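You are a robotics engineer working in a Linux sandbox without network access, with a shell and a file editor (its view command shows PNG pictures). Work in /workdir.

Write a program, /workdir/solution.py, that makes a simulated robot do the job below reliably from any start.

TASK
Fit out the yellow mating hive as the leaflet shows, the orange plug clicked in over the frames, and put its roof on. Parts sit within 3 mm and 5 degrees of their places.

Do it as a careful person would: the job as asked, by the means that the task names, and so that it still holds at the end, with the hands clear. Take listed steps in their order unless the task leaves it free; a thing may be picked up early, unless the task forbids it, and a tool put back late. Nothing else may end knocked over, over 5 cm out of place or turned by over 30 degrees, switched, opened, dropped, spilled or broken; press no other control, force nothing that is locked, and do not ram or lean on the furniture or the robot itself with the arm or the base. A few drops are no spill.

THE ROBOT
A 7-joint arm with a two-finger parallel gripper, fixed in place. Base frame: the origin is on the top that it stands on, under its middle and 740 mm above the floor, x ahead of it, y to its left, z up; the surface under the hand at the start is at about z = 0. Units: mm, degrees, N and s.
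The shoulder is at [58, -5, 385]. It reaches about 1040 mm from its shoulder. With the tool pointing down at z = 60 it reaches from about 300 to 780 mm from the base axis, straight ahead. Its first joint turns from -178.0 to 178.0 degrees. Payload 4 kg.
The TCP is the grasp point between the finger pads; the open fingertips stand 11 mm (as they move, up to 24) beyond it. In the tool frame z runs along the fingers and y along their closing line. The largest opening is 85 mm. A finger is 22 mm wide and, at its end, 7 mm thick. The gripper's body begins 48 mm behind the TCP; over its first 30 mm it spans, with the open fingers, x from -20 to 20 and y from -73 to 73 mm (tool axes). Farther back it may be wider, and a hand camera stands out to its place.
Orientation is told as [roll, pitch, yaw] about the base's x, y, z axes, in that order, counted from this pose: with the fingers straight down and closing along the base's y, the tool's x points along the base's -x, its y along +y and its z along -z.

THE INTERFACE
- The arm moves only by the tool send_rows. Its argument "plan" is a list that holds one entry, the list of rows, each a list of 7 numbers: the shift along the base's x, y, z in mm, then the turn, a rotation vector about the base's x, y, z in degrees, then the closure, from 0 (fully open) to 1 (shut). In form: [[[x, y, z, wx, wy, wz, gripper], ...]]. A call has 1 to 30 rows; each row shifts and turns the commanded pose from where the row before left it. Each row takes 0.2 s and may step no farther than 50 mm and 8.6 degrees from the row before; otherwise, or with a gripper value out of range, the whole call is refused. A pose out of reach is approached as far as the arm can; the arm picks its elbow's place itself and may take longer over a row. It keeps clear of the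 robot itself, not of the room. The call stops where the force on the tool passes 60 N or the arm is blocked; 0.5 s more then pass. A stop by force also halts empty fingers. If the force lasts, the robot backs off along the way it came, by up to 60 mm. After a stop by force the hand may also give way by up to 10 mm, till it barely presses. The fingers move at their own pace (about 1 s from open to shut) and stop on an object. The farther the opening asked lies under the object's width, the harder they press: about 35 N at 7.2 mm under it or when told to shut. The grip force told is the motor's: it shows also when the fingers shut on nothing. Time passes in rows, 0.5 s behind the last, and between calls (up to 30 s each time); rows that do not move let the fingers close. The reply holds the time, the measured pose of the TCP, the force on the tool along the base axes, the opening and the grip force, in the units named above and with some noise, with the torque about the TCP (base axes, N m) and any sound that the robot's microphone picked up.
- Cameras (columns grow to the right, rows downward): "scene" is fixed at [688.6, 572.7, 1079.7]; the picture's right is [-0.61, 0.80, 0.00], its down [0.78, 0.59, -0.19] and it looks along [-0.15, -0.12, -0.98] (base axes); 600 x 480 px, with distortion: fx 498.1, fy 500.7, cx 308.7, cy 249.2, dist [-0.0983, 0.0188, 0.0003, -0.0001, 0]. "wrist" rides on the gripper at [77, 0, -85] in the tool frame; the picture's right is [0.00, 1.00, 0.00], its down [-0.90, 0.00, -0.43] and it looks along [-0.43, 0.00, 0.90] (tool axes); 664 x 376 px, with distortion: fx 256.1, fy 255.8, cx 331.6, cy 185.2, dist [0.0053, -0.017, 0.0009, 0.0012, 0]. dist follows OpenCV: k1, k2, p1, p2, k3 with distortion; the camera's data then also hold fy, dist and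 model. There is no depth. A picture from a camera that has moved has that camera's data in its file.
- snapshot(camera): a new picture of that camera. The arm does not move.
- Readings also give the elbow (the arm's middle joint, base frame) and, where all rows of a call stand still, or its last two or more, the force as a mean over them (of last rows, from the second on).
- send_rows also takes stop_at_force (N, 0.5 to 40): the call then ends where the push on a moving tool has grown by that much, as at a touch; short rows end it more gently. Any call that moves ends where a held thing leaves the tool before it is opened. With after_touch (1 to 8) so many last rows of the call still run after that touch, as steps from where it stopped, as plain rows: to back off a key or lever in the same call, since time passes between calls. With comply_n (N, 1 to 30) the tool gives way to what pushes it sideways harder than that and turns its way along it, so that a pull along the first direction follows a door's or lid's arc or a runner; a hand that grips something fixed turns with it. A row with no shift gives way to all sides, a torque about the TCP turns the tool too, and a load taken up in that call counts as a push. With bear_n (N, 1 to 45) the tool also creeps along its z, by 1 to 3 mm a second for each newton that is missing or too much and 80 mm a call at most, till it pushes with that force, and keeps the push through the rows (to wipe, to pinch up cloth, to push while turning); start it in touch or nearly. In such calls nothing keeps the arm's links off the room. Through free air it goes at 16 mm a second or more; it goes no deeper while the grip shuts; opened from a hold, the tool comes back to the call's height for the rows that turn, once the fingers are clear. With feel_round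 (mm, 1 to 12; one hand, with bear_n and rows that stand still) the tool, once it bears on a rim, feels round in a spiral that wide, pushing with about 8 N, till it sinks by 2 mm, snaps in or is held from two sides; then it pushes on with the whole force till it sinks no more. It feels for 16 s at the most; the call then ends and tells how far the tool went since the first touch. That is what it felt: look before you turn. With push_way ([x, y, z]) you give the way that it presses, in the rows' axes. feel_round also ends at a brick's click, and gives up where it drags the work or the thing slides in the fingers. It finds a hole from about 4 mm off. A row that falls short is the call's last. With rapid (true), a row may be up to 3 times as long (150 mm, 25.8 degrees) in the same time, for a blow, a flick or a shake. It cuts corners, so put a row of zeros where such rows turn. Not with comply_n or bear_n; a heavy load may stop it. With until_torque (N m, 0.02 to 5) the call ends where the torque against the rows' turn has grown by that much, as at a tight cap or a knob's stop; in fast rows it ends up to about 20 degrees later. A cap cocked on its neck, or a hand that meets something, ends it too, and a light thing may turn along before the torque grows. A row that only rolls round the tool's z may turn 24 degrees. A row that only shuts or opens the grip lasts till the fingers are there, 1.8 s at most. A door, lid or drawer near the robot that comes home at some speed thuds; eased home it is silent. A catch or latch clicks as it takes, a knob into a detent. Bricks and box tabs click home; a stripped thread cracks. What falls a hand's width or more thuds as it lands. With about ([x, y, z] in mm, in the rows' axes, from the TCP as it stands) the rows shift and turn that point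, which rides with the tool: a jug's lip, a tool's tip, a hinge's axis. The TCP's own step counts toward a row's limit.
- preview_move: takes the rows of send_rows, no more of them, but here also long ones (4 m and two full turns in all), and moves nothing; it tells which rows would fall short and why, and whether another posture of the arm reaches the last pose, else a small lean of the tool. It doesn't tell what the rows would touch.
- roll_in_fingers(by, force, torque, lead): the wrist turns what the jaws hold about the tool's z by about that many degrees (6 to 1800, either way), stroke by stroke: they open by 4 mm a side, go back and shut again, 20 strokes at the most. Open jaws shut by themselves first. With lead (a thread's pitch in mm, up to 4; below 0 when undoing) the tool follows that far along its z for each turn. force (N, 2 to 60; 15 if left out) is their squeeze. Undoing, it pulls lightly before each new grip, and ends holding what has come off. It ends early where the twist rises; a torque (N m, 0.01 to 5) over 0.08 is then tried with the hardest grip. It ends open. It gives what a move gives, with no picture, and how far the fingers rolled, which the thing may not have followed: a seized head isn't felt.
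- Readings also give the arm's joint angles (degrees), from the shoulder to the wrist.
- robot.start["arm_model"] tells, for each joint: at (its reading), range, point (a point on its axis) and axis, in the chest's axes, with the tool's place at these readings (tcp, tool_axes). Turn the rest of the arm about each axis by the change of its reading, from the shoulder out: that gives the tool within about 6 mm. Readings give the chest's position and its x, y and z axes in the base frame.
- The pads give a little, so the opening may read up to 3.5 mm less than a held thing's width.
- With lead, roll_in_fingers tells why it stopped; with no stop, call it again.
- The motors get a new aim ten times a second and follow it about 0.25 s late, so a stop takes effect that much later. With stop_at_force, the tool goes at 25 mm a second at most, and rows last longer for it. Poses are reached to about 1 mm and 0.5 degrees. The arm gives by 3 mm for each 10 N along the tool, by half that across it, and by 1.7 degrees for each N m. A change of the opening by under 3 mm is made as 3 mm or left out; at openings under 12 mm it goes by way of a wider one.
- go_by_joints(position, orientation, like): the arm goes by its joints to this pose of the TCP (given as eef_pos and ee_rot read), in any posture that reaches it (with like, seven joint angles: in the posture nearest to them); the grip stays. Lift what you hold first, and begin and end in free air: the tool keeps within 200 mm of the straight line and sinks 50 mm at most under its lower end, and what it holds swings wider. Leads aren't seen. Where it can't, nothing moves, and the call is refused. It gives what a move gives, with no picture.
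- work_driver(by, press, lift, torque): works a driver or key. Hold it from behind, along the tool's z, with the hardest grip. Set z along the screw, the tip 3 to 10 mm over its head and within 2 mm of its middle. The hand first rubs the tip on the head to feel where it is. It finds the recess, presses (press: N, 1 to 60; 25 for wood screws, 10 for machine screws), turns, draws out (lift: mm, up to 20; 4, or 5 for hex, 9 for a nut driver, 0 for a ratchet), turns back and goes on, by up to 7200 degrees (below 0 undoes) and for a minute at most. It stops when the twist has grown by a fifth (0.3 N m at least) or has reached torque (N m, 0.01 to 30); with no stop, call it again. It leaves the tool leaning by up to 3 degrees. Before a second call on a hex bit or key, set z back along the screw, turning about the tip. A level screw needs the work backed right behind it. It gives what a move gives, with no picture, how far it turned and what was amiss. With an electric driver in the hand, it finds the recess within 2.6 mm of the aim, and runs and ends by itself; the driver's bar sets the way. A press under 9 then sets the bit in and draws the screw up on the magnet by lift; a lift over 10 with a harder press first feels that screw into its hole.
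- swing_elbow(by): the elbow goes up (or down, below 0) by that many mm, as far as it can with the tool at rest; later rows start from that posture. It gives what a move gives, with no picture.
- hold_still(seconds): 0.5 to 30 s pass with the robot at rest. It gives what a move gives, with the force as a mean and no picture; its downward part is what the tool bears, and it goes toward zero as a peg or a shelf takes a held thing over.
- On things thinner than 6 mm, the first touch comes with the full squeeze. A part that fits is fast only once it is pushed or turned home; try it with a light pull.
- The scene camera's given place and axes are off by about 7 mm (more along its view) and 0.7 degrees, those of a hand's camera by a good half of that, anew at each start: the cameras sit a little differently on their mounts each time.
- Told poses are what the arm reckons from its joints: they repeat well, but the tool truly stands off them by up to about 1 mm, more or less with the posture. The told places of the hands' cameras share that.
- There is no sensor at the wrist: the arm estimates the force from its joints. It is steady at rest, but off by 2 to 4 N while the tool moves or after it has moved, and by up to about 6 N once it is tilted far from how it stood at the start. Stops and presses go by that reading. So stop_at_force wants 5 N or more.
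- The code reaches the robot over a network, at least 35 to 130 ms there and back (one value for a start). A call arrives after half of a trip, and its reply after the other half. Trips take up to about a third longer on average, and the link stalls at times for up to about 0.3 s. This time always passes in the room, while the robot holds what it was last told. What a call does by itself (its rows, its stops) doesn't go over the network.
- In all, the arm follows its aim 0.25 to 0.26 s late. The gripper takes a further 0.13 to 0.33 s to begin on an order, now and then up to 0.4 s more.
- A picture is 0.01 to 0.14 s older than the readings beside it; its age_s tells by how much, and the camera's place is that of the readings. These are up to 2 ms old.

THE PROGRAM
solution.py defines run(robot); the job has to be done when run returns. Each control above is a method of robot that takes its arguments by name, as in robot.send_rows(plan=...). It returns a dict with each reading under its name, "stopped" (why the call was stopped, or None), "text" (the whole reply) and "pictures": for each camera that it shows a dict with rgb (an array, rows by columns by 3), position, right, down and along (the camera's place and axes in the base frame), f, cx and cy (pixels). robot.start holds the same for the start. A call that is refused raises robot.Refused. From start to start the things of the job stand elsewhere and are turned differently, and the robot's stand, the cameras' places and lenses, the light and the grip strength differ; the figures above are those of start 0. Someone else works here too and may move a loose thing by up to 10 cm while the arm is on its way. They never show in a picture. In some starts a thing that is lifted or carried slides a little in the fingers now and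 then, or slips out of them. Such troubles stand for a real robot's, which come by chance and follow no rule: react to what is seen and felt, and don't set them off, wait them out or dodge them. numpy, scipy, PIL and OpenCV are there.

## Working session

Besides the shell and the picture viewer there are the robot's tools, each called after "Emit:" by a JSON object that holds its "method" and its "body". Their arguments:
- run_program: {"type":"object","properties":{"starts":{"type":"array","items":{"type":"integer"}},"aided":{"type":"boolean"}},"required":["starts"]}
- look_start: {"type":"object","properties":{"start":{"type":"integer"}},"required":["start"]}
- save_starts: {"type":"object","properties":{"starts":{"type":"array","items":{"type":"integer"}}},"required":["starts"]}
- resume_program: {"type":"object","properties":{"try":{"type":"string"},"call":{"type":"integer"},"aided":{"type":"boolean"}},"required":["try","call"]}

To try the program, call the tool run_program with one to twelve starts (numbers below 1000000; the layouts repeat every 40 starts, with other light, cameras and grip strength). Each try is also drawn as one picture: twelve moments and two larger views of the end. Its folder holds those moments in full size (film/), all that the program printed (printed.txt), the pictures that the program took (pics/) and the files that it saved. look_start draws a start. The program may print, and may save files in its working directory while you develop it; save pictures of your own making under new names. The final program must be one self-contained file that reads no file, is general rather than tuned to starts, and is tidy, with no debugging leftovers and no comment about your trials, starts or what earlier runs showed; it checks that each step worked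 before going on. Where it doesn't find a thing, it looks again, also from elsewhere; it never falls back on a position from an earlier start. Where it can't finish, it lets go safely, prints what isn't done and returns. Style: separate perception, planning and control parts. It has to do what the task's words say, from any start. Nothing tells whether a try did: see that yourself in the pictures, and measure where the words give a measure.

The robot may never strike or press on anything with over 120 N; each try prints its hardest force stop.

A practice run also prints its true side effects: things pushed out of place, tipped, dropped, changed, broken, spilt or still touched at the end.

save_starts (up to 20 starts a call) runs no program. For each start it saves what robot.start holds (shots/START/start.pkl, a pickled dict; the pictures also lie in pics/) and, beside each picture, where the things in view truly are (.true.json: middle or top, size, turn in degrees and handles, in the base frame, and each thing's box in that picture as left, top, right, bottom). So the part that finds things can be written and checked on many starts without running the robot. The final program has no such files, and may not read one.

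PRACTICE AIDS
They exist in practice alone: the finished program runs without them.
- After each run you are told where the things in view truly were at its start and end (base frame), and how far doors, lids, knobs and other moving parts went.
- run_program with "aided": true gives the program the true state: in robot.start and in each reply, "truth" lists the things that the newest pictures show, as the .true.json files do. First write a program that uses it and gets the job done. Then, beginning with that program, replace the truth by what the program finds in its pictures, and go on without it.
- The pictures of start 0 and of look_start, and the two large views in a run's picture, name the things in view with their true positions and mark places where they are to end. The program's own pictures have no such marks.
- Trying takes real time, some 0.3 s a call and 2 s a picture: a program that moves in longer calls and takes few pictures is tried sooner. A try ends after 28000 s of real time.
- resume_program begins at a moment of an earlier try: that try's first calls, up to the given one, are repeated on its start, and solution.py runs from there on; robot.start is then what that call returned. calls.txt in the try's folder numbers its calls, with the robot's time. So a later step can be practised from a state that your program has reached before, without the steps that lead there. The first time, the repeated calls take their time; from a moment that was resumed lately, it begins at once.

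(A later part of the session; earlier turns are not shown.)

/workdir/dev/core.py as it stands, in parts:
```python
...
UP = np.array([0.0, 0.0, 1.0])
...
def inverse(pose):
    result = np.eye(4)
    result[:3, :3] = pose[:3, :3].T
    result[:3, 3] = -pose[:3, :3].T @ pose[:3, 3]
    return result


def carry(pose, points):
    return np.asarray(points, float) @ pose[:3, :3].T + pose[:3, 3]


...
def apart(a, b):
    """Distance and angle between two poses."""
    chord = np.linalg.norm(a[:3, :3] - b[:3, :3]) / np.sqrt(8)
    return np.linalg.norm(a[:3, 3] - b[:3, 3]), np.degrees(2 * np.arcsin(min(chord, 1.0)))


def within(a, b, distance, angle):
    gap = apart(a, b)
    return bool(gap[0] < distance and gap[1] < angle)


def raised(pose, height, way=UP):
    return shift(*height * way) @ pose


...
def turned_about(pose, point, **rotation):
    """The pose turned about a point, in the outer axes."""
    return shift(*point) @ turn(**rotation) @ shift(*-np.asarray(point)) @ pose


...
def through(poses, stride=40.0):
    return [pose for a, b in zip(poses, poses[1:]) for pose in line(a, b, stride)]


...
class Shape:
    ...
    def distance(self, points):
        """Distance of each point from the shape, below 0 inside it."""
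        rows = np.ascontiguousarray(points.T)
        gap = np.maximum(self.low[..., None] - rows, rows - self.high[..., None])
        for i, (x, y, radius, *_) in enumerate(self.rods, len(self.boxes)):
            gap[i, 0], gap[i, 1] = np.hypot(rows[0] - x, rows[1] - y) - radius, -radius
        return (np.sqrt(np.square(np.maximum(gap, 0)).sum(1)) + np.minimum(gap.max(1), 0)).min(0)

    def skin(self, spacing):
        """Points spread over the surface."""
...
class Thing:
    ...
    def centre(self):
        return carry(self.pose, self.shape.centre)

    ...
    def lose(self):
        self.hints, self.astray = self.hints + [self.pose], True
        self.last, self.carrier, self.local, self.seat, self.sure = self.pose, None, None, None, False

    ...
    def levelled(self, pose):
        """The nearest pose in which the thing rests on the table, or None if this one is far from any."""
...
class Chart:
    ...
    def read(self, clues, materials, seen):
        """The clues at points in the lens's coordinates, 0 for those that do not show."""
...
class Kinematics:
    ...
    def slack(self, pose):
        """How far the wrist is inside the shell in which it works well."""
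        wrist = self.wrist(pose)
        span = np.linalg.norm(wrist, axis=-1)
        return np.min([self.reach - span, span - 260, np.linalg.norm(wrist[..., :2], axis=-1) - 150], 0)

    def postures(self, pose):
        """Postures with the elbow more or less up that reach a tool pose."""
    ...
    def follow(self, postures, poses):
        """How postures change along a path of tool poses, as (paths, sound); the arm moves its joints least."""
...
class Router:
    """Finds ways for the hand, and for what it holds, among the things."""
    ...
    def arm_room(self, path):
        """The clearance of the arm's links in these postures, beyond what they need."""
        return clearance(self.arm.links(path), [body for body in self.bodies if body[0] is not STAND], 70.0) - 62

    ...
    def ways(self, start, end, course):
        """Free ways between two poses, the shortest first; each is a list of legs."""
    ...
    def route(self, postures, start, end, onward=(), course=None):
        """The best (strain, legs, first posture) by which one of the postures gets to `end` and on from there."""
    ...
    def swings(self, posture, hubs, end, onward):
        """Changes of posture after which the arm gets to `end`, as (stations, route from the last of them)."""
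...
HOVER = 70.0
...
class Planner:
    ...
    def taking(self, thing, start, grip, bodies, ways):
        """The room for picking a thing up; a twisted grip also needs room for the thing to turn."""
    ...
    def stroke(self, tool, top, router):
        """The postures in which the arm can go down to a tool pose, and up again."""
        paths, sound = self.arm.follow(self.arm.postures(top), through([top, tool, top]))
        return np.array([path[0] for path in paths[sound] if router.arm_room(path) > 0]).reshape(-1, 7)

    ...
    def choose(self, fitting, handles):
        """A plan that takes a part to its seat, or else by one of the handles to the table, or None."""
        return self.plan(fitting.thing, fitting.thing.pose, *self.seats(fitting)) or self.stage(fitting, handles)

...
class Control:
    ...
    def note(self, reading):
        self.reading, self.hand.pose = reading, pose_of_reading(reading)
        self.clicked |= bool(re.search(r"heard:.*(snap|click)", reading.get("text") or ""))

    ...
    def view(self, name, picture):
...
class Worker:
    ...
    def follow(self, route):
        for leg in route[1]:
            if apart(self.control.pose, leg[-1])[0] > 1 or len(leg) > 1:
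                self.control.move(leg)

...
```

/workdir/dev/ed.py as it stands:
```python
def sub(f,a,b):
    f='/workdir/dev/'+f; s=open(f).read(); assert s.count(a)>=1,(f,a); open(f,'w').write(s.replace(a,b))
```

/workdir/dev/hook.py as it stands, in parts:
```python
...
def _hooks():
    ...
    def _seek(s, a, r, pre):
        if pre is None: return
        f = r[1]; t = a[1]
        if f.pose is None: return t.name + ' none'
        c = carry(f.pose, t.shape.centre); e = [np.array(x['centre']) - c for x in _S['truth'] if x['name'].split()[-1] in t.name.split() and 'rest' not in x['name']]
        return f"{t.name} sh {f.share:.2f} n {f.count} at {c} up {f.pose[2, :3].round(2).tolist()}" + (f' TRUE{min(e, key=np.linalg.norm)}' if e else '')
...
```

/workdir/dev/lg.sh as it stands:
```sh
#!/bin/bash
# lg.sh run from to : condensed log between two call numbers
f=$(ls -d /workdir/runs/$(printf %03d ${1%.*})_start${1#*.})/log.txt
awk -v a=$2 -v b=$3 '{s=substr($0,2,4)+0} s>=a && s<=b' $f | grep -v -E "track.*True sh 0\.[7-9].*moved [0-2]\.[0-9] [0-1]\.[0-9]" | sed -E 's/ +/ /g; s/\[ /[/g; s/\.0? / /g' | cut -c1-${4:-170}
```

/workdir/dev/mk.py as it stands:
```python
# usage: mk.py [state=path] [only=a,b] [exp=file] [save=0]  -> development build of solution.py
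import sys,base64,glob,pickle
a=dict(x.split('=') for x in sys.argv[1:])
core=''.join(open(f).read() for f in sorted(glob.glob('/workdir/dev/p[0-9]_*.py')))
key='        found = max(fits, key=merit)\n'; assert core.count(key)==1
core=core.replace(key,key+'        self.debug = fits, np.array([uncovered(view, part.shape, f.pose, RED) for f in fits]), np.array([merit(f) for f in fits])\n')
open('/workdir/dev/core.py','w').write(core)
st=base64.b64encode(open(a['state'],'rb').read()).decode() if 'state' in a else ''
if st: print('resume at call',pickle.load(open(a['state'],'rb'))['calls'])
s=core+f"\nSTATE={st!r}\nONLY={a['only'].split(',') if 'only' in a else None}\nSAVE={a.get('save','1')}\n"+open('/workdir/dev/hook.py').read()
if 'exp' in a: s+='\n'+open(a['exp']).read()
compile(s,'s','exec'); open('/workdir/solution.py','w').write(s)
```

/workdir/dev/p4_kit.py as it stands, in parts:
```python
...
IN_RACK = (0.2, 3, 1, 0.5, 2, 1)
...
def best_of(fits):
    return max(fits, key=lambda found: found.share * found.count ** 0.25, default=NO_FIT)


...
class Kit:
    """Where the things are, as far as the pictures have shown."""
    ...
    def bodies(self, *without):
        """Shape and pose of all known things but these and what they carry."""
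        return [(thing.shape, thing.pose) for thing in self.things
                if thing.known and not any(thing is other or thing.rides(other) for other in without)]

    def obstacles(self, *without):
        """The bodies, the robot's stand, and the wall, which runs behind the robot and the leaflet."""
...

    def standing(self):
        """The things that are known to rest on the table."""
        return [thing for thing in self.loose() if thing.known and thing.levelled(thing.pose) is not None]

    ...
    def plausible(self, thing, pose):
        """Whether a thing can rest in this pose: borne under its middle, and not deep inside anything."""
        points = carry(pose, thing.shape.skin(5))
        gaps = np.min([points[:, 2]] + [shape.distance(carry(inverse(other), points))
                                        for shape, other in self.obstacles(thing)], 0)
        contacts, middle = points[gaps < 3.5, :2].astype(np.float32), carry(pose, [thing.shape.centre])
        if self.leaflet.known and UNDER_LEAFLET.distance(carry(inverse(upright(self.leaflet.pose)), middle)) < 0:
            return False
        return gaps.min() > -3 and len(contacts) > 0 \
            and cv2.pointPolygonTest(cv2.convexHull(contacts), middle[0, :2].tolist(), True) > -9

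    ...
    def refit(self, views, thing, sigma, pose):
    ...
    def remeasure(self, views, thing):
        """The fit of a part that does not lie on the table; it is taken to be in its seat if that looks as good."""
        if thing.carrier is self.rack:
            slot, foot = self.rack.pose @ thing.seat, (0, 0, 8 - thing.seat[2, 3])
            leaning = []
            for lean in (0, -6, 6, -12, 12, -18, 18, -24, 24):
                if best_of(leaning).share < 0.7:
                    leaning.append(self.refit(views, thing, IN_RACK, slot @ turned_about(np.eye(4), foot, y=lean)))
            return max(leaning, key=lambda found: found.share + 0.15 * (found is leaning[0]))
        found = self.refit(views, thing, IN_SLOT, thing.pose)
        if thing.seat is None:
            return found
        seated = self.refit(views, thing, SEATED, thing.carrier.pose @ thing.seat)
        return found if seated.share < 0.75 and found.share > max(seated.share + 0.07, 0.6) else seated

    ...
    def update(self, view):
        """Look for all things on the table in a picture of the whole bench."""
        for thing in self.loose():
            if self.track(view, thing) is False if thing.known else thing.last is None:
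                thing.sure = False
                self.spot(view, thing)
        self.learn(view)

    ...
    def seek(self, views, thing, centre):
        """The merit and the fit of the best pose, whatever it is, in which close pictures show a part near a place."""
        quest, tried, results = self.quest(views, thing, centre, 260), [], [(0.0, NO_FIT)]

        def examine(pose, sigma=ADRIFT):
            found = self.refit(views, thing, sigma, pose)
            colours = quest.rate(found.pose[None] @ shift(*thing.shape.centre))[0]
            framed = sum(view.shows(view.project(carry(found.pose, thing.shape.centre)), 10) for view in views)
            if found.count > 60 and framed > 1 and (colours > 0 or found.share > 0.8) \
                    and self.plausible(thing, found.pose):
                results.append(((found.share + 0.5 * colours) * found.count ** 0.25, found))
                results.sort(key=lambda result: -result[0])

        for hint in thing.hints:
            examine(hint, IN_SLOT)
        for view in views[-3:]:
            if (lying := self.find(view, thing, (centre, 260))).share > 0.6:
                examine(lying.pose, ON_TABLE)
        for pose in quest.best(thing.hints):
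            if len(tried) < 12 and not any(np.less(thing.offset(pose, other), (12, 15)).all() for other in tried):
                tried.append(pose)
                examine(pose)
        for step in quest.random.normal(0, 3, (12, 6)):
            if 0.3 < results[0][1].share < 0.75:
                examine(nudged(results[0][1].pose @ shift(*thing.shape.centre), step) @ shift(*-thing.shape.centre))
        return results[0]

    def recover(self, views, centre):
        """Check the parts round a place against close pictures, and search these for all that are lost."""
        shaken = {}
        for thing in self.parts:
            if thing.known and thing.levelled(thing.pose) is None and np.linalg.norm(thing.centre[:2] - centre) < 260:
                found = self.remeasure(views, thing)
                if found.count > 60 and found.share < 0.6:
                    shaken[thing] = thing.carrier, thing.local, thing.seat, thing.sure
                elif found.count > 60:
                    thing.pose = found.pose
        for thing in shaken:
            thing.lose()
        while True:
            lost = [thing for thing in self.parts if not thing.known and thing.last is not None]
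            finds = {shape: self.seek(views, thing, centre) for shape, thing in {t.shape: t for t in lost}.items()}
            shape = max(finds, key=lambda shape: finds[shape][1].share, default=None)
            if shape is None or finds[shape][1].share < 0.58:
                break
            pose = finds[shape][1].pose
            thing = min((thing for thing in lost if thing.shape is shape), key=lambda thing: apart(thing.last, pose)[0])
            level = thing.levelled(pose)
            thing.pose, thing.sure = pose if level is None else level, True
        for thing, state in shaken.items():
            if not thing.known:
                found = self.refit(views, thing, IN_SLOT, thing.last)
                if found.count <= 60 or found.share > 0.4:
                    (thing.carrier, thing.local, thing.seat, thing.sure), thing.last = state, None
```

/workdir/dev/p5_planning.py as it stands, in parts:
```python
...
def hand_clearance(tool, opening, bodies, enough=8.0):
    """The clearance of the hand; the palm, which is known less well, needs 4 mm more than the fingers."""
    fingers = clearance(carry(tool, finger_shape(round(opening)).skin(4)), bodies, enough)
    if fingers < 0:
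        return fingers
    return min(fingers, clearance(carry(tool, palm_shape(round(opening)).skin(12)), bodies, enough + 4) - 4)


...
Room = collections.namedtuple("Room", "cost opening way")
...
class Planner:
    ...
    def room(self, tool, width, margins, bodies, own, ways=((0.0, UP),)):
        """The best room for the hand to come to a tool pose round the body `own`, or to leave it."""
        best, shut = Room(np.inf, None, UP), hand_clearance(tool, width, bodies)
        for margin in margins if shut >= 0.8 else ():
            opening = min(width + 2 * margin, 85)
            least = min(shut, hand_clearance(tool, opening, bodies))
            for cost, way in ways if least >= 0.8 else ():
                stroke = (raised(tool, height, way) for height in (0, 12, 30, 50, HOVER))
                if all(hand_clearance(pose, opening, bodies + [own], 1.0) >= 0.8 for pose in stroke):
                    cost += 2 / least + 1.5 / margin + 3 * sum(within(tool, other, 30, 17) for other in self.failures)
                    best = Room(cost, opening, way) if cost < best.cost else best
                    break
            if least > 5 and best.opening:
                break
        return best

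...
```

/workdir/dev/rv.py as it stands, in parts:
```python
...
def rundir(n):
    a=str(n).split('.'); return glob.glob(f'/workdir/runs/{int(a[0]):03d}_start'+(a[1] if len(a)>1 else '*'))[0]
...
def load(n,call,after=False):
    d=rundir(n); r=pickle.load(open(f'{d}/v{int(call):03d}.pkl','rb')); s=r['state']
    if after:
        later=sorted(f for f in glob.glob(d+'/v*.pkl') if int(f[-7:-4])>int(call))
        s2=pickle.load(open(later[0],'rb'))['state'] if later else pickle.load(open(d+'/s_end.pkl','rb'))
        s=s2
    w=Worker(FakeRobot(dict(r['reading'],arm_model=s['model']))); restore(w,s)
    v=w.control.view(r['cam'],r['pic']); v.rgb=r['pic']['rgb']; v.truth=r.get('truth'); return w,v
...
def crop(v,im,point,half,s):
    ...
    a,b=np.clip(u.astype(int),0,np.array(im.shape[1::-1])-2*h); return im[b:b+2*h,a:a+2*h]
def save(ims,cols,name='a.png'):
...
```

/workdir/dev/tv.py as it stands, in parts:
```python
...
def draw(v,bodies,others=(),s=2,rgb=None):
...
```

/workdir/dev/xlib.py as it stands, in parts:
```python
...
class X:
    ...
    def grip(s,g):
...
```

```bash
cd /workdir/dev; export OMP_NUM_THREADS=1; mkdir -p bak26; cp p[0-9]_*.py bak26/; python - <<'E'
from ed import sub
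sub('p4_kit.py','''            leaning = []
            for lean in (0, -6, 6, -12, 12, -18, 18, -24, 24):
                if best_of(leaning).share < 0.7:
                    leaning.append(self.refit(views, thing, IN_RACK, slot @ turned_about(np.eye(4), foot, y=lean)))
            return max(leaning, key=lambda found: found.share + 0.15 * (found is leaning[0]))
''','''            fits = [self.refit(views, thing, IN_RACK, slot)]
            for lean in (-6, 6, -12, 12, -18, 18, -24, 24) if fits[0].share < 0.7 else ():
                fits.append(self.refit(views, thing, IN_RACK, slot @ turned_about(np.eye(4), foot, y=lean)))
            return max(fits, key=lambda found: (found.share + 0.15 * (found is fits[0])) * found.count ** 0.5)
''')
sub('p4_kit.py','''        """Whether a thing can rest in this pose: borne under its middle, and not deep inside anything."""
        points = carry(pose, thing.shape.skin(5))
        gaps = np.min([points[:, 2]] + [shape.distance(carry(inverse(other), points))
                                        for shape, other in self.obstacles(thing)], 0)
        contacts, middle = points[gaps < 3.5, :2].astype(np.float32), carry(pose, [thing.shape.centre])
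''','''        """Whether a thing can rest in this pose: borne under its middle, and not deep inside anything."""
        points = carry(pose, thing.shape.skin(5))
        gaps = np.min([points[:, 2]] + [shape.distance(carry(inverse(other), points))
                                        for shape, other in self.obstacles(thing)], 0)
        borne = gaps < 3.5
        for other in set(self.lost()) - {thing}:  # it may still be near its last place
            borne |= other.shape.distance(carry(inverse(other.last), points)) < 30
        contacts, middle = points[borne, :2].astype(np.float32), carry(pose, [thing.shape.centre])
''')
sub('p4_kit.py','''    def standing(self):''','''    def lost(self):
        return [thing for thing in self.parts if not thing.known and thing.last is not None]

    def standing(self):''')
s=open('p4_kit.py').read()
i=s.index('    def recover(self')
s=s[:i]+'''    def confirm(self, views, thing, enough):
        """Measure a part again; False if the pictures show its place, and too little of it there."""
        found = self.remeasure(views, thing)
        if found.count > 60 and found.share >= enough:
            thing.pose = found.pose
        return found.count <= 60 or found.share >= enough

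    def rediscover(self, views, centre):
        """Give a place to that lost part which close pictures show best; whether there is one."""
        finds = {shape: self.seek(views, thing, centre) for shape, thing in {t.shape: t for t in self.lost()}.items()}
        shape = max(finds, key=lambda shape: finds[shape].share, default=None)
        if shape is None or finds[shape].share < 0.58:
            return False
        pose = finds[shape].pose
        thing = min((t for t in self.lost() if t.shape is shape), key=lambda t: apart(t.last, pose)[0])
        level = thing.levelled(pose)
        thing.pose, thing.sure = pose if level is None else level, True
        return True

    def recover(self, views, centre):
        """Check the parts round a place, and search for all that are lost; those found may have hidden others."""
        shaken = [thing for thing in self.parts if thing.known and thing.levelled(thing.pose) is None
                  and np.linalg.norm(thing.centre[:2] - centre) < 260]
        for _ in range(2):
            shaken = [thing for thing in shaken if not self.confirm(views, thing, 0.6)]
        states, found = {thing: dict(vars(thing)) for thing in shaken}, True
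        for thing in shaken:
            thing.lose()
        while found:
            found = self.rediscover(views, centre)
            for thing in shaken:
                if not thing.known:
                    vars(thing).update(states[thing])
                    if not self.confirm(views, thing, 0.6 if found else 0.4):
                        thing.lose()
'''
s=s.replace('''        """The merit and the fit of the best pose, whatever it is, in which close pictures show a part near a place."""''','''        """The fit of the best pose, whatever it is, in which close pictures show a part near a place."""''').replace("        return results[0]\n","        return results[0][1]\n")
open('p4_kit.py','w').write(s)
sub('hook.py',"f = r[1]; t = a[1]","f = r; t = a[1]")
E
python mk.py; grep -ln "\.seek(" *.py; cat t25.py; cat > t41.py <<'E'
from rv import *
def multi(run,calls):
    w,v=load(run,calls[-1]); vs=[]
    for c in calls[:-1]:
        r=pickle.load(open(rundir(run)+f'/v{c:03d}.pkl','rb')); w.control.note(dict(r['reading'])); u=w.control.view('wrist',r['pic']); u.rgb=r['pic']['rgb']; vs.append(u)
    return w,vs+[v]
if __name__=='__main__':
    w,vs=multi(sys.argv[1],[int(a) for a in sys.argv[2:]]); k=w.kit
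    seek=Kit.seek
    def s(self,views,t,c):
        r=seek(self,views,t,c); print('  seek',t.name,round(r.share,2),r.count,None if r.pose is None else (carry(r.pose,t.shape.centre),r.pose[2,:3])); return r
    Kit.seek=s
    t=k.lost()[0]; site=carry(t.hints[-1],t.shape.centre)[:2]
    t0=time.time(); k.recover(vs,site); print(time.time()-t0)
    for t in k.parts: print(t.name,t.known and (t.centre,t.pose[2,:3],t.carrier and t.carrier.name))
    save([crop(u,draw(u,k.bodies(),s=3),np.r_[site,50],110,3) for u in vs],2)
E
python t41.py 26.55 162 165 168
```

```text
core.py
core_old.py
p4_kit.py
u5.py
# cases of dropped parts: build the kit, palette and views
from rv import *
from t24 import startview
def getview(w,d,c):
    r=pickle.load(open(f'{d}/v{c:03d}.pkl','rb')); w.control.note(r['reading']); v=w.control.view(r['cam'],r['pic']); v.rgb=r['pic']['rgb']; v.truth=r.get('truth'); v.call=c; return v
def cases(run):
    d=rundir(run); allc=sorted(int(f[-7:-4]) for f in glob.glob(d+'/v*.pkl')); C=pickle.load(open(d+'/cases.pkl','rb'))
    skip={c for _,cs,_ in C for c in cs}; pal={n:0 for n in ('wrist','scene')}; found={}; done=3
    for i,cs,last in C:
        for c in allc[done:]:
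            if c>=cs[0]: break
            done+=1
            if c in skip: continue
            w,v=load(run,c,True)
            if v.tool is not None: 
                for j,P in found.items(): w.kit.things[j].carrier=w.kit.things[j].seat=None; w.kit.things[j].pose=P
            Chart(v,w.kit.bodies()).learn(); n='scene' if v.tool is None else 'wrist'; pal[n]=pal[n]+v.camera.palette
        w,v=load(run,cs[0]); k=w.kit
        found.pop(i,0)
        for j,P in found.items(): k.things[j].carrier=k.things[j].seat=None; k.things[j].pose=P
        old=[x.pose if x.known else None for x in k.things]
        for n in pal: w.control.cameras[n].palette+=pal[n]
        vs=[getview(w,d,c) for c in cs]; t=k.things[i]
        yield w,t,vs,last
        found.update({j:x.pose for j,x in enumerate(k.things) if x.known and x in k.parts and x.carrier is None and (old[j] is None or not np.allclose(old[j],x.pose))})
def truth_err(t,vs,P):
    c=[np.array(x['centre'])-carry(P,t.shape.centre) for v in vs for x in v.truth or [] if x['name'].split()[-1] in t.name.split() and 'rest' not in x['name']]
    return min(c,key=np.linalg.norm) if c else None
if __name__=='__main__':
    ims=[]
    for run in sys.argv[2:]:
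        for w,t,vs,last in cases(run):
            k=w.kit; t0=time.time(); wr=[v for v in vs if v.tool is not None]; t.last=last
            for v in wr: Chart(v,k.bodies()).learn((LINER,YELLOW))
            old={x:x.pose for x in k.parts if x.known}
            k.recover(wr,carry(last,t.shape.centre)[:2])
            ch=[x for x in k.parts if x.known and (x not in old or not within(old[x],x.pose,5,5))]
            print(run,t.name,f'{time.time()-t0:.0f}s',[(x.name,truth_err(x,vs,x.pose)) for x in ch],'LOST',[x.name for x in k.parts if not x.known and x.last is not None])
            if t.known:
                allt=k.things; pickle.dump(dict(run=run,call=vs[-2].call,i=allt.index(t),poses=[(x.local,None if x.carrier is None else allt.index(x.carrier)) for x in allt]),open(f'/workdir/dev/cases/{run}_{vs[-2].call}.pkl','wb'))
            P=t.pose if t.known else last
            j=int(np.argmax([agreement(v,t.shape,P,k.bodies(t)+v.robot)[1] for v in wr])); v=wr[j]; c=Chart(v,k.bodies(t)).weigh(v.camera.odds())
            e=c.clues[np.unique(t.shape.material)].max(0).reshape(c.size[::-1])
            im=cv2.resize(v.rgb[:,:,::-1],None,fx=.5,fy=.5,interpolation=cv2.INTER_AREA)
            ims+=[np.dstack([((e+1)*127).astype(np.uint8)]*3),wire(v,[(x.shape,x.pose) for x in ch],im,.5,(255,0,255))]
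    save(ims,6,sys.argv[1]+'.png')
  seek frame 4 0.0 0 None
  seek excluder 0.9 558.0 (array([192.46, 532.38,  64.52]), array([-0.66,  0.  ,  0.75]))
20.239737272262573
frame 1 (array([334.98, 549.95,  48.36]), array([ 0.31, -0.  ,  0.95]), 'rack')
frame 2 (array([294.87, 548.86,  48.52]), array([ 0.31, -0.  ,  0.95]), 'rack')
frame 3 (array([254.8 , 547.36,  48.57]), array([ 0.31, -0.  ,  0.95]), 'rack')
frame 4 (array([214.93, 546.23,  48.64]), array([ 0.31, -0.  ,  0.95]), 'rack')
excluder (array([192.46, 532.38,  64.52]), array([-0.66,  0.  ,  0.75]), None)
gate (array([548.13, 546.13,  52.31]), array([0.  , 0.02, 1.  ]), 'hive')
feeder (array([423.88, 452.11,  57.42]), array([-0.,  0.,  1.]), 'hive')
crown board (array([876.49, 276.6 ,  12.  ]), array([0., 0., 1.]), None)
plug (array([155.46, 388.21,  13.77]), array([-1.,  0., -0.]), None)
roof (array([786.67, 539.93,  30.99]), array([-0.,  0.,  1.]), None)
```

```bash
cd /workdir/dev; export OMP_NUM_THREADS=1; (python t25.py a 18.7 18.9 18.10 18.11 > /tmp/t25.txt 2>&1 &) ; grep -n "TROUBLE\|stage\|clear_away\| plan \|> free\|> shunt" ../runs/026_start44/log.txt | cut -c1-190 | head -30; grep -n -B6 -A3 "no free way" ../runs/026_start73/log.txt | cut -c1-190
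```

```text
20:[ 19   32s]   plan gate None 
21:[ 19   32s]   stage gate cost 11.8 w50 gc1.5 tw0 open 68/62 way [0. 0. 1.] tilt 14->14 entry 30.0  (2.0s)
32:[ 50   74s]   plan gate cost 8.3 w50 gc1.9 tw0 open 68/62 way [0. 0. 1.] tilt 41->28 entry 80.0  
39:[ 67  102s] TROUBLE it slipped out of the fingers
74:[ 79  116s]   plan gate None 
75:[ 79  116s]   stage gate None 
76:[ 79  116s]   plan gate None 
77:[ 79  116s]   stage gate None 
78:[ 79  116s]  > free gate
79:[ 79  116s]   clear_away gate cost 6.6 w26 gc2.2 tw0 open 44/38 way [0. 0. 1.] tilt 60->30 entry 30.0  
94:[115  180s]   plan gate None 
95:[115  180s]   stage gate cost 20.4 w50 gc3.5 tw0 open 68/62 way [0. 0. 1.] tilt 70->34 entry 30.0 SWING (5.3s)
97:[118  191s] TROUBLE there is no free way
98:[121  193s]   plan gate None 
99:[121  193s]   stage gate cost 21.3 w50 gc3.5 tw0 open 68/62 way [0. 0. 1.] tilt 70->34 entry 30.0 SWING (5.4s)
101:[122  200s] TROUBLE there is no free way
102:[125  202s]   plan gate None 
103:[125  202s]   stage gate cost 23.4 w50 gc3.5 tw0 open 68/62 way [0. 0. 1.] tilt 70->34 entry 30.0 SWING (5.1s)
105:[126  208s] TROUBLE there is no free way
106:[129  210s]   plan gate None 
107:[129  210s]   stage gate cost 24.3 w50 gc3.5 tw0 open 68/62 way [0. 0. 1.] tilt 70->34 entry 30.0 SWING (5.2s)
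109:[130  217s] TROUBLE there is no free way
110:[133  219s]   plan gate None 
111:[133  219s]   stage gate cost 26.4 w50 gc3.5 tw0 open 68/62 way [0. 0. 1.] tilt 70->34 entry 30.0 SWING (5.1s)
113:[134  226s] TROUBLE there is no free way
114:[137  228s]   plan gate None 
115:[137  228s]   stage gate cost 27.3 w50 gc3.5 tw0 open 68/62 way [0. 0. 1.] tilt 70->34 entry 30.0 SWING (5.2s)
117:[138  234s] TROUBLE there is no free way
118:[141  237s]   plan gate None 
119:[141  237s]   stage gate cost 29.4 w50 gc3.5 tw0 open 68/62 way [0. 0. 1.] tilt 70->34 entry 30.0 SWING (6.5s)
198-[404  580s]   track plug W True sh 0.87 n 109.0 moved 0.3 0.3 TRUE[ 0.1 -0.1  0.3] 
199-[412  590s]   set_opening width 27.6 F [1.1, 0.3, -0.2] 
200-[413  592s]  > lay_down 
201-[417  598s]   gauge plug True pick 0 sh 0.85 dpart [ 0.3 -0.1 -0.5  0.2  1.7 -0. ] in hive [-404.7  234.6   42.5    7.8   64.2  -12.8] TRUE[ 0.6 -0.4  0.8] 
202-[426  610s]  > inspect plug
203-[427  610s]    ! send_rows {}  ['out of reach, approached as far as the arm can: row 13 (row 13: joint 6, 7 at its end (1 is at the shoulder); short by 15.0 mm and 0.0 degrees)'] F [0.8,
204:[427  614s] TROUBLE there is no free way
205-[430  616s]  > inspect plug
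206-[434  628s]   find plug W sh 0.89 n 94 [327.2 194.8  11.5] 
207-[434  628s]   track rack W True sh 0.88 n 186.0 moved 2.4 0.2 
```

```bash
cd /workdir/dev; export OMP_NUM_THREADS=1; ls ../runs/026_start44/v*.pkl | xargs -n1 basename | head -40 | tr '\n' ' '; cat > t42.py <<'E'
from rv import *
w,v=load('26.44',119,True) if os.path.exists(rundir('26.44')+'/v119.pkl') else load('26.44',120,True); k=w.kit; f=w.fittings[0]
print(k.gate.pose, k.gate.centre, w.control.posture, w.control.pose[:3,3])
p=w.planner.choose(f,k.gate.handles)
tool=p.start@p.grip.before; print(tool, p.taking, w.control.arm.slack(tool))
top=raised(tool,HOVER,p.taking.way)
R=Router(w.control.arm,k.obstacles(k.hand),p.taking.opening)
print('stroke',w.planner.stroke(tool,top,R))
onward=[tool,top]
for hub in (R.hub(top),w.control.pose):
    P=w.control.arm.postures(hub); print('hub',hub[:3,3],len(P),[round(R.arm_room(x[None])) for x in P])
    for legs in itertools.islice(R.ways(hub,top,None),6):
        poses=sum(legs,[])+through([top,*onward]); paths,sound=w.control.arm.follow(P,poses); print('  way',len(poses),paths.shape,sound.sum(),[round(R.arm_room(x)) for x in paths[sound]])
print(list(itertools.islice(R.swings(w.control.posture,(R.hub(top),w.control.pose),top,onward),1)))
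E
python t42.py; cat /tmp/t25.txt
```

```text
v002.pkl v005.pkl v008.pkl v011.pkl v013.pkl v015.pkl v019.pkl v023.pkl v037.pkl v046.pkl v050.pkl v057.pkl v070.pkl v073.pkl v076.pkl v079.pkl v088.pkl v102.pkl v111.pkl v115.pkl v121.pkl v125.pkl v129.pkl v133.pkl v137.pkl v141.pkl v145.pkl v149.pkl v153.pkl v157.pkl v161.pkl v167.pkl v171.pkl v175.pkl v179.pkl v183.pkl Traceback (most recent call last):
  File "/workdir/dev/t42.py", line 2, in <module>
    w,v=load('26.44',119,True) if os.path.exists(rundir('26.44')+'/v119.pkl') else load('26.44',120,True); k=w.kit; f=w.fittings[0]
                                                                                   ~~~~^^^^^^^^^^^^^^^^^^
  File "/workdir/dev/rv.py", line 9, in load
    d=rundir(n); r=pickle.load(open(f'{d}/v{int(call):03d}.pkl','rb')); s=r['state']
                               ~~~~^^^^^^^^^^^^^^^^^^^^^^^^^^^^^^^^^^
FileNotFoundError: [Errno 2] No such file or directory: '/workdir/runs/026_start44/v120.pkl'
```

```bash
cd /workdir/dev; export OMP_NUM_THREADS=1; sed -i "2s/.*/w,v=load('26.44',121); k=w.kit; f=w.fittings[0]/" t42.py; python t42.py; cat /tmp/t25.txt
```

```text
[[  0.17  -0.98  -0.    21.31]
 [ -0.98  -0.17  -0.   406.41]
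 [  0.     0.    -1.    79.95]
 [  0.     0.     0.     1.  ]] [ 30.6  408.02  39.94] [  65.8   32.5  -72.    97.4 -138.8  -86.2   34.2] [-10.3 372.8 361.4]
[[  0.34   0.17   0.92   1.15]
 [  0.06  -0.98   0.16 402.87]
 [  0.94   0.    -0.34  72.98]
 [  0.     0.     0.     1.  ]] Room(cost=0.41666666666666663, opening=68, way=array([0., 0., 1.])) 193.55718666611472
stroke [[ 167.39   83.76   57.44   94.41   -0.97   59.69 -116.99]
 [ 161.18   76.81   44.57   94.16   14.5    61.02 -131.23]
 [ 161.23   76.84   44.54   94.2  -165.54  -61.     48.72]]
hub [  1.15 402.87 371.93] 10 [8, 8, -21, -68, -65, 8, 8, -20, -68, -65]
  way 12 (10, 13, 7) 8 [8, 2, -29, -68, 3, -28, -68, -80]
  way 12 (10, 13, 7) 8 [8, 2, -29, -68, 3, -28, -68, -80]
  way 11 (10, 12, 7) 8 [8, 2, -29, -68, 3, -28, -68, -80]
  way 11 (10, 12, 7) 8 [8, 2, -29, -68, 3, -28, -68, -80]
  way 11 (10, 12, 7) 8 [8, 2, -29, -68, 3, -28, -68, -80]
  way 11 (10, 12, 7) 8 [8, 2, -29, -68, 3, -28, -68, -80]
hub [-10.3 372.8 361.4] 16 [8, -8, -50, -77, -38, 8, 8, 8, 8, 8, -8, -38, 8, 8, 8, 8]
  way 21 (16, 22, 7) 7 [-50, -77, -83, -83, -82, -56, -40]
  way 21 (16, 22, 7) 7 [-50, -77, -87, -87, -81, -55, -39]
  way 21 (16, 22, 7) 6 [-50, -77, -88, -88, -80, -54]
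  way 21 (16, 22, 7) 5 [-77, -88, -89, -77, -52]
  way 22 (16, 23, 7) 4 [-77, -90, -91, -74]
[]
```

```bash
cd /workdir/dev; export OMP_NUM_THREADS=1; cat >> t42.py <<'E'
A=w.control.arm; print('hive',k.hive.centre,'leaflet',k.leaflet.centre)
for a in (0,-30,-60,-90,30):
    hub=turned_about(R.hub(top),A.shoulder,z=a); t0=time.time()
    P=[x for x in A.postures(hub) if R.arm_room(x[None])>5]; r=R.route(np.array(P),hub,top,onward) if P else None
    print(a,len(P),r and r[2],[s for s,_ in itertools.islice(R.swings(w.control.posture,(hub,),top,onward),1)],time.time()-t0)
E
python t42.py | tail -12; cat /tmp/t25.txt; cat dry.py
```

```text
  way 21 (16, 22, 7) 7 [-50, -77, -83, -83, -82, -56, -40]
  way 21 (16, 22, 7) 7 [-50, -77, -87, -87, -81, -55, -39]
  way 21 (16, 22, 7) 6 [-50, -77, -88, -88, -80, -54]
  way 21 (16, 22, 7) 5 [-77, -88, -89, -77, -52]
  way 22 (16, 23, 7) 4 [-77, -90, -91, -74]
[]
hive [482.43 466.22  57.37] leaflet [558.01 139.01 131.94]
0 4 [ 159.82   46.31   42.19   96.18   34.6    80.02 -126.26] [] 0.10933184623718262
-30 2 None [] 0.31245899200439453
-60 6 None [] 0.4275321960449219
-90 12 None [] 0.40523409843444824
30 6 None [] 0.32146191596984863
# dry run of the whole job: ideal arm, perception replaced by the truth.  dry.py start[:seed] ...
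from tv import *
import core, types, traceback
class Refused(Exception): pass
class Fake:
    Refused=Refused
    def __init__(s,r):
        s.start=r; s.K=Kinematics(r['arm_model'],np.array(r['chest position'])); s.q=np.array(r['joint angles'],float); s.T=pose_of_reading(r); s.w=85.; s.block=0; s.ev=[]; s.t=0; s.text=''
    def read(s): 
        t,s.text=s.text,''
        return {'eef_pos':s.T[:3,3].tolist(),'ee_rot':angles_of_pose(s.T).tolist(),'joint angles':s.q.tolist(),'gripper_width':s.w,'force':np.zeros(3),'stopped':None,'text':t}
    def send_rows(s,plan,**k):
        for r in plan[0]:
            assert np.linalg.norm(r[:3])<=50 and np.linalg.norm(r[3:6])<=8.6,r
            s.T=nudged(s.T,np.array(r[:6])); q,ok=s.K.approach(s.q[None],s.T,4); s.q=q[0]; s.t+=.2
            if not ok[0] or s.K.margin(s.q)<-5:
                if not (s.ev and s.ev[-1].startswith('LIMIT')): s.ev.append('LIMIT'+str(s.q.round())+''.join(x.name[:6]+'.' for x in traceback.extract_stack()[-6:-3]))
                for _ in range(30): s.q=s.K.approach(np.clip(s.q,s.K.low+2,s.K.high-2)[None],s.T,2)[0][0]
            s.w=max(85*(1-r[6]),s.block)
        s.t+=.7; return s.read()
    def go_by_joints(s,position,orientation,like):
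        like=np.array(like); p=s.W.router().plain(s.q,like)
        s.ev.append(('swing' if p else 'REFUSED')+('*' if s.W.held else ''))
        if not p: raise Refused('no')
        s.q=like; s.T=pose_of_reading(dict(eef_pos=position,ee_rot=orientation)); s.t+=6; return s.read()
def track(s,v,t):
    t.sure|=v.tool is not None; return True
Kit.track=track; Kit.gauge=lambda s,v,t:True; Kit.learn=Kit.update=lambda *a,**k:None
Kit.find=lambda s,v,t,*a:Fit(1,100,t.pose); Kit.plausible=lambda *a:True
Control.look=lambda s,n:types.SimpleNamespace(tool=s.pose.copy() if n=='wrist' else None)
def survey(s):
    vs=[]
    for d in (300,240,240): vs.append(s.visit(s.kit.hive.centre,d,vs))
    s.kit.hive.sure=True; s.kit.mark_bench()
Worker.survey=survey
def press(s,most): s.clicked=True
Control.press=press
_pinch,_regain,_shunt,_lay,_let,_free=Worker.pinch,Worker.regain,Worker.shunt,Worker.lay_down,Worker.let_go,Worker.free
def pinch(s,t,p):
    R=s.control.robot; so=s.control.set_opening
    def o(x): R.block=p.grip.width if x==0 else 0; so(x)
    s.control.set_opening=o
    try: return _pinch(s,t,p)
    finally: del s.control.set_opening
def let(s,*a): s.control.robot.block=0; return _let(s,*a)
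def regain(s,e):
    s.control.robot.ev.append(f'TROUBLE({e})'); _regain(s,e); s.control.robot.block=0
    if sum(x.startswith('TROUBLE') for x in s.control.robot.ev)>3: raise Hopeless('gave up')
def shunt(s,*f): s.control.robot.ev.append('shunt'); r=_shunt(s,*f); s.control.robot.block=0; return r
def lay(s,*a): s.control.robot.ev.append('stage'); return _lay(s,*a)
Worker.pinch,Worker.regain,Worker.shunt,Worker.lay_down,Worker.let_go=pinch,regain,shunt,lay,let
def make(i,seed=0):
    k,K,r=true_kit(i); R=Fake(r); w=Worker(R); R.W=w; rng=np.random.default_rng([seed,i])
    for a,b in zip(w.kit.things[:9],k.things[:9]):
        if b.known: a.pose=b.pose
    if seed:
        w.kit.mark_bench()
        for t in (w.kit.hive,w.kit.feeder,w.kit.board,w.kit.roof,w.kit.gate,w.kit.plug,w.kit.rack):
            if t.known and rng.random()<.35:
                for _ in range(30):
                    P=shift(*carry(turn(z=rng.uniform(0,360)),(rng.uniform(20,100),0,0)))@turned_about(t.pose,t.centre,z=rng.uniform(-15,15))
                    c=carry(P,t.shape.centre)
                    if np.hypot(*c[:2])<max(np.hypot(*t.centre[:2])+10,600) and clearance(carry(P,w.kit.laden(t).skin(8)),w.kit.obstacles(t),20.,False)>15 and w.kit.inland(c)>min(30,w.kit.inland(t.centre)-30): t.pose=P; break
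    return w,R
def go(w,R,tag):
    out=''; t0=time.time()
    for name,step in w.steps():
        t=getattr(w.kit,name.split()[-1],None)
        if isinstance(t,Thing) and not t.known: t.carrier=w.kit.hive; f=[f for f in fittings_of(w.kit) if f.thing is t][0]; t.carrier,t.local,t.sure=f.base,f.seat,True; out+=f' |{name} unknown'; continue
        R.ev=[]; t1=time.time()
        try: step()
        except Trouble as e: out+=f' |{name} FAIL {e} {R.ev}'; break
        ev=[e for e in R.ev if e!='swing']
        if ev or time.time()-t1>20: out+=f' |{name} {" ".join(ev)} {time.time()-t1:.0f}s'
    print(f'{tag} [{time.time()-t0:.0f}s]',out,flush=True)
if __name__=='__main__':
    import os; seed=int(os.environ.get('SEED',0))
    for i in map(int,sys.argv[1:]): go(*make(i,seed),i)
```

```bash
cd /workdir/dev; export OMP_NUM_THREADS=1; python - <<'E'
from ed import sub
sub('p5_planning.py','''        best, shut = Room(np.inf, None, UP), hand_clearance(tool, width, bodies)
        for margin in margins if shut >= 0.8 else ():''','''        best, shut = Room(np.inf, None, UP), hand_clearance(tool, width, bodies)
        failures = sum(within(tool, other, 30, 17) for other in self.failures)
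        for margin in margins if shut >= 0.8 and failures < 3 else ():''')
sub('p5_planning.py',"1.5 / margin + 3 * sum(within(tool, other, 30, 17) for other in self.failures)","1.5 / margin + 3 * failures")
E
cat /tmp/t25.txt; grep -n "TROUBLE\|stage\|clear_away\| plan \|> free\|> shunt\|==\|seek\|doubt" ../runs/026_start45/log.txt | cut -c1-170 | head -100
```

```text
1:[  0    0s] == survey cpu 1
15:[ 13   24s] == gate cpu 12
21:[ 19   30s]   plan gate cost 9.2 w50 gc1.9 tw0 open 62/62 way [0. 0. 1.] tilt 41->28 entry 80.0  
38:[ 59   85s] == feeder cpu 17
42:[ 64   91s]   plan feeder cost 1.9 w12 gc0.8 tw0 open 30/24 way [0. 0. 1.] tilt 5->5 entry 116  
56:[103  144s] == excluder cpu 22
64:[109  150s]   plan excluder cost 3.5 w8 gc1.5 tw0 open 26/20 way [0. 0. 1.] tilt 0->0 entry 114  
81:[148  200s] == frame 1 cpu 29
82:[150  201s]   plan frame 1 cost 2.9 w14 gc0.9 tw0 open 32/19.0 way [0. 0. 1.] tilt 5->5 entry 105  
99:[190  257s] == frame 2 cpu 33
100:[192  258s]   plan frame 2 cost 2.3 w14 gc0.9 tw0 open 32/22 way [0. 0. 1.] tilt 5->5 entry 105  
117:[230  307s] == frame 3 cpu 37
118:[232  308s]   plan frame 3 cost 2.3 w14 gc0.9 tw0 open 32/22 way [0. 0. 1.] tilt 5->5 entry 105  
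134:[270  358s] == frame 4 cpu 42
135:[272  359s]   plan frame 4 cost 3.3 w14 gc1.1 tw0 open 32/19.0 way [0. 0. 1.] tilt 5->5 entry 105  (1.7s)
142:[287  383s] TROUBLE it slipped out of the fingers
143:[287  383s]  > doubt frame 4
167:[299  398s]   seek frame 4 sh 0.48 n 1088.0 at [479.8 416.6 114. ] up [0.81, 0.47, 0.36] TRUE[-0.8  3.4  4. ] (9.6s)
168:[299  398s]   seek gate sh 0.29 n 121.0 at [411.1 432.6  52.9] up [-0.1, 0.09, 0.99] TRUE[ 2.9  3.4 -0.9] (3.8s)
176:[302  418s]   seek frame 4 sh 0.79 n 1556.0 at [478.6 419.1 117.5] up [1.0, 0.04, -0.06] TRUE[0.4 0.9 0.5] (7.8s)
177:[302  418s]   seek gate sh 0.36 n 192.0 at [412.  434.4  50.7] up [-0.04, 0.02, 1.0] TRUE[2.  1.6 1.3] (6.7s)
178:[302  418s]   seek frame 4 none (4.6s)
179:[302  418s]   seek gate sh 0.55 n 157.0 at [411.7 425.4  77. ] up [0.18, 0.01, -0.98] TRUE[  2.3  10.6 -25. ] (6.8s)
187:[306  452s]   seek frame 4 none (3.6s)
210:[317  480s]   seek frame 4 none (2.8s)
218:[321  488s]   seek frame 4 none (2.6s)
226:[325  498s]   seek frame 4 none (3.2s)
249:[340  520s]   seek frame 4 none (2.4s)
257:[344  529s]   seek frame 4 none (2.9s)
265:[350  546s]   seek frame 4 none (3.1s)
295:[384  607s]   seek frame 4 none (1.8s)
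303:[389  622s]   seek frame 4 none (2.3s)
311:[394  631s]   seek frame 4 none (2.7s)
334:[403  646s]   seek frame 4 sh 0.60 n 405.0 at [480.3 420.2 116.4] up [-1.0, -0.04, -0.03] TRUE[-1.3 -0.2  1.6] (4.1s)
335:[403  646s]   seek frame 4 none (1.6s)
343:[407  664s]   seek frame 4 sh 0.54 n 422.0 at [486.2 423.1 117.5] up [1.0, -0.04, 0.03] TRUE[-7.2 -3.1  0.5] (6.3s)
351:[411  677s]   seek frame 4 sh 0.67 n 395.0 at [481.  419.8 115.7] up [-1.0, -0.05, -0.04] TRUE[-2.   0.2  2.3] (7.0s)
352:[411  677s]   seek frame 4 none (3.1s)
375:[423  703s]   seek frame 4 none (2.3s)
383:[428  718s]   seek frame 4 none (2.5s)
391:[431  726s]   seek frame 4 none (3.4s)
398:[450  752s] TROUBLE the frame 4 is not to be seen
423:[463  769s]   seek frame 4 none (2.2s)
431:[467  785s]   seek frame 4 none (2.8s)
439:[470  794s]   seek frame 4 none (3.3s)
462:[480  818s]   seek frame 4 none (2.0s)
470:[483  825s]   seek frame 4 none (3.2s)
478:[486  832s]   seek frame 4 none (3.1s)
501:[497  852s]   seek frame 4 none (2.4s)
509:[500  862s]   seek frame 4 sh 0.22 n 131.0 at [334.1  41.7 142.7] up [0.04, 0.28, -0.96] TRUE[168.9 332.3 -77.7] (2.9s)
517:[502  866s]   seek frame 4 sh 0.27 n 334.0 at [579.   72.5 148.8] up [-0.04, -0.39, -0.92] TRUE[-76.  301.5 -83.8] (3.3s)
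524:[520  890s]   plan frame 1 None 
525:[520  890s]   stage frame 1 cost 14.9 w10 gc2.2 tw0 open 28/22 way [0. 0. 1.] tilt 18->70 entry 30.0  (17.2s)
539:[550  950s]   plan frame 1 cost 6.7 w14 gc0.9 tw0 open 32/19.0 way [0. 0. 1.] tilt 50->30 entry 105  
567:[621 1035s] TROUBLE the frame 1 does not go in
576:[640 1063s]   plan frame 1 cost 6.0 w14 gc0.9 tw0 open 32/19.0 way [0. 0. 1.] tilt 60->20 entry 105  (1.9s)
607:[718 1159s] TROUBLE the frame 1 does not go in
616:[737 1188s]   plan frame 1 cost 5.6 w14 gc0.9 tw0 open 32/19.0 way [0. 0. 1.] tilt 70->10 entry 105  (2.2s)
647:[811 1281s] TROUBLE the frame 1 does not go in
652:[825 1307s]  > doubt frame 1
681:[839 1326s]   seek frame 1 sh 0.70 n 300.0 at [504.  367.8  66.1] up [0.15, 0.0, 0.99] TRUE[ 0.   6.2 -1.1] (4.5s)
682:[839 1326s]   plan frame 1 cost 3.2 w14 gc1.2 tw0 open 22/22 way [-0.   0.2  1. ] tilt 9->0 entry 105  (2.8s)
699:[879 1380s]   plan frame 2 cost 5.2 w14 gc0.9 tw0 open 32/22 way [0. 0. 1.] tilt 50->30 entry 105  (2.1s)
726:[947 1455s] TROUBLE the frame 2 does not go in
736:[966 1483s]   plan frame 2 cost 5.4 w14 gc0.9 tw0 open 32/22 way [0. 0. 1.] tilt 40->40 entry 105  (2.0s)
766:[1037 1582s] TROUBLE the frame 2 does not go in
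776:[1056 1610s]   plan frame 2 cost 8.2 w14 gc0.9 tw0 open 32/22 way [0. 0. 1.] tilt 50->30 entry 105  (1.6s)
805:[1126 1691s] TROUBLE the frame 2 does not go in
815:[1146 1720s]   plan frame 2 cost 8.4 w14 gc0.9 tw0 open 32/22 way [0. 0. 1.] tilt 40->40 entry 105  (2.3s)
842:[1213 1808s] TROUBLE the frame 2 does not go in
846:[1226 1832s]  > doubt frame 2
874:[1242 1855s]   seek frame 2 sh 0.70 n 284.0 at [502.  416.5  92.3] up [-0.5, -0.07, 0.86] TRUE[ -0.   -7.5 -27.3] (3.5s)
875:[1242 1855s]   plan frame 2 cost 4.5 w14 gc0.9 tw0 open 22/22 way [-0. -1.  1.] tilt 30->5 entry 105  
882:[1259 1888s]  > doubt frame 2
883:[1259 1888s] TROUBLE the frame 2 could not be gripped
910:[1272 1912s]   seek frame 2 sh 0.76 n 402.0 at [501.8 409.5  64.3] up [-0.01, 0.0, 1.0] TRUE[ 0.2 -0.5  0.7] (2.2s)
911:[1274 1917s]   plan frame 4 cost 6.3 w14 gc1.1 tw0 open 32/19.0 way [0. 0. 1.] tilt 70->10 entry 105  (2.5s)
945:[1349 2032s] TROUBLE the arm did not get through (out of reach)
949:[1353 2051s]  > doubt frame 4
973:[1366 2065s]   seek frame 4 sh 0.70 n 590.0 at [272.8 338.7  62.8] up [0.01, -0.98, 0.18] TRUE[-0.8 -0.7 -2.8] (8.7s)
974:[1366 2065s]   plan frame 4 cost 7.1 w14 gc1.1 tw0 open 32/19.0 way [0. 0. 1.] tilt 70->10 entry 105  (3.6s)
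993:[1409 2142s] == check of the inside cpu 368
1002:[1413 2146s] == crown board cpu 369
1004:[1415 2147s]   plan crown board cost 2.7 w76 gc1.2 tw0 open 85/85 way [0. 0. 1.] tilt 25->25 entry 25  
1021:[1457 2212s] == plug cpu 372
1022:[1459 2213s]   plan plug cost 7.0 w27.5 gc2.3 tw0 open 45.5/39.5 way [0. 0. 1.] tilt 45->45 entry 34  (3.6s)
1046:[1513 2289s] == roof cpu 380
1047:[1515 2290s]   plan roof cost 3.7 w18 gc0.9 tw0 open 36/30 way [0. 0. 1.] tilt 55->55 entry 45  
```

```bash
cd /workdir/dev; export OMP_NUM_THREADS=1; cat /tmp/t25.txt; ./lg.sh 26.45 1405 1414 200 | tail -12; ./lg.sh 26.45 1335 1353 200 | tail; ./lg.sh 26.45 555 625 170 | head -30
```

```text
18.7 frame 1 7s [('frame 1', array([ 0.51, -0.07, -0.3 ]))] LOST []
18.7 frame 3 10s [('frame 3', array([-0.07, -0.23,  0.23])), ('frame 4', array([-1.12, -0.44,  0.57]))] LOST []
18.7 gate 6s [('frame 2', array([-0.24, -0.78,  0.21])), ('frame 4', array([-0.89, -0.57,  0.03])), ('gate', array([-0.08, -0.43, -0.25]))] LOST []
18.9 excluder 7s [('excluder', array([-0.35,  0.05, -0.12]))] LOST []
18.9 frame 3 10s [('frame 1', array([ 0.04, -0.39,  0.47])), ('frame 2', array([ 0.04, -0.13,  0.56])), ('frame 3', array([0.09, 0.28, 0.09]))] LOST []
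18.9 feeder 3s [('feeder', array([ 0.26, -0.66, -0.41]))] LOST []
18.9 crown board 5s [('crown board', array([-0.53, -0.43, -0.91]))] LOST []
18.10 excluder 6s [('excluder', array([-0.23,  0.09,  0.18]))] LOST []
18.10 frame 1 5s [('frame 1', array([0.06, 0.87, 0.71]))] LOST []
18.10 frame 3 7s [('frame 3', array([-0.18,  0.25,  0.13]))] LOST []
18.10 plug 4s [('plug', array([-0.08, -0.01, -0.3 ]))] LOST []
18.10 crown board 5s [('crown board', array([-0.65,  0.11,  0.  ]))] LOST []
18.11 crown board 3s [('crown board', array([-0.25,  0.13,  0.34]))] LOST []
[1405 2138s] gauge frame 4 True pick 0 sh 0.88 dpart [-0 0 0.1 0 0 0 ] in hive [-85.7 -1.1 106.6 -0.1 0 -0.3] TRUE[0.5 0.7 1.4] 
[1407 2141s] > verify frame 4
[1409 2142s] == check of the inside cpu 368
[1409 2142s] > verify feeder
[1413 2146s] == crown board cpu 369
[1343 2006s] ! send_rows {} ['out of reach, approached as far as the arm can: row 3 (row 3: joint 4, 6 at its end (1 is at the shoulder); short by 2 mm and 3 degrees)'] F [-0.8, -2.4, -0.6] z 188.6
[1344 2012s] ! send_rows {} ['out of reach, approached as far as the arm can: row 3 (row 3: joint 4, 6 at its end (1 is at the shoulder); short by 2 mm and 3 degrees)'] F [-0.7, -0.9, -0.5] z 186.9
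[1345 2017s] ! send_rows {'stop_at_force': 8} stopped in row 17: touch [] F [1.2, 1.0, -2.1] z 167.2
[1348 2029s] gauge frame 4 True pick 14 sh 0.50 dpart [0.3 14.5 17.2 -55.7 0.2 -0.1] in hive [-83.1 -27.5 193.8 3 -92.8 150.3] TRUE[12.3 1.3 -15.6] 
[1349 2029s] ! send_rows {} ['out of reach, approached as far as the arm can: row 5 (row 5: joint 4, 6 at its end (1 is at the shoulder); short by 1 mm and 4 degrees)'] F [0.2, -1.3, -2.6] z 179.2
[1349 2032s] TROUBLE the arm did not get through (out of reach)
[1350 2034s] > lay_down 
[1352 2039s] ! send_rows {'stop_at_force': 6} stopped in row 7: touch [] F [-1.3, -1.7, -2.8] z 175.7
[1353 2050s] ! send_rows {} ['heard: thud'] F [-1.4, -1.7, -3.0] z 175.8
[1353 2051s] > doubt frame 4
[555 963s] swing [0.7 0.1 0.7 0 -0.2 0.1 -0.2]
[567 980s] set_opening width 14 F [0.9, -0.9, 0.4] 
[568 982s] > insert frame 1
[576 995s] gauge frame 1 True pick 0 sh 0.95 dpart [0.2 0 -0.3 0.2 0 0.1] in hive [16.1 0.7 212.7 -0.1 0.8 179.6] TRUE[0.4 -0.1 0.3] 
[580 998s] ! send_rows {'stop_at_force': 8} stopped in row 6: touch [] F [2.0, -3.1, 1.7] z 199.4
[583 1002s] gauge frame 1 True pick 0 sh 0.95 dpart [-0 0.1 -0.1 -0.1 0 -0 ] in hive [15.9 -0.1 204.7 -0.3 -0.1 -179.9] TRUE[-0.2 -0.3 0.3] 
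[583 1002s] track hive W True sh 0.69 n 482 moved 0.2 0 TRUE[-0.3 -0.2 -0.2] 
[587 1004s] ! send_rows {'stop_at_force': 8} stopped in row 5: touch [] F [-1.6, -3.0, 1.0] z 199.3
[590 1008s] gauge frame 1 True pick 0 sh 0.95 dpart [0 0.1 -0.1 -0.1 0 -0 ] in hive [16.2 -0.6 205 -0.3 0.1 -179.9] TRUE[0.1 -0 -0.1] 
[594 1010s] ! send_rows {'stop_at_force': 8} stopped in row 5: touch [] F [1.1, -2.5, 1.7] z 199.1
[597 1014s] gauge frame 1 True pick 0 sh 0.95 dpart [-0 0.1 -0.1 -0.2 0 -0 ] in hive [15.9 1.7 204.3 -0.4 0 179.6] TRUE[-0.1 0 0.6] 
[601 1017s] ! send_rows {'stop_at_force': 8} stopped in row 5: touch [] F [-0.8, -2.6, 2.1] z 198.9
[604 1020s] gauge frame 1 True pick 0 sh 0.95 dpart [0 0.1 -0.1 -0.2 0 -0.1] in hive [15.2 -1.4 204.3 -0.3 0.6 -179.9] TRUE[0.6 -0.9 0.7] 
[608 1023s] ! send_rows {'stop_at_force': 8} stopped in row 5: touch [] F [0.3, -2.0, 3.0] z 199.2
[611 1027s] gauge frame 1 True pick 0 sh 0.95 dpart [-0 0.1 -0 -0.2 0 -0.1] in hive [15.6 3.6 203.7 0.5 -0.2 179.8] TRUE[0.3 0 0.2] 
[615 1030s] ! send_rows {'stop_at_force': 8} stopped in row 4: touch [] F [0.5, 0.1, 4.9] z 199.7
[618 1033s] gauge frame 1 True pick 0 sh 0.95 dpart [-0 0 -0 -0 0 -0.] in hive [15.6 -3.3 204.7 -0.1 -0.3 179.9] TRUE[-0.3 -0.1 1.2] 
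[621 1035s] TROUBLE the frame 1 does not go in
[622 1037s] > lay_down 
```

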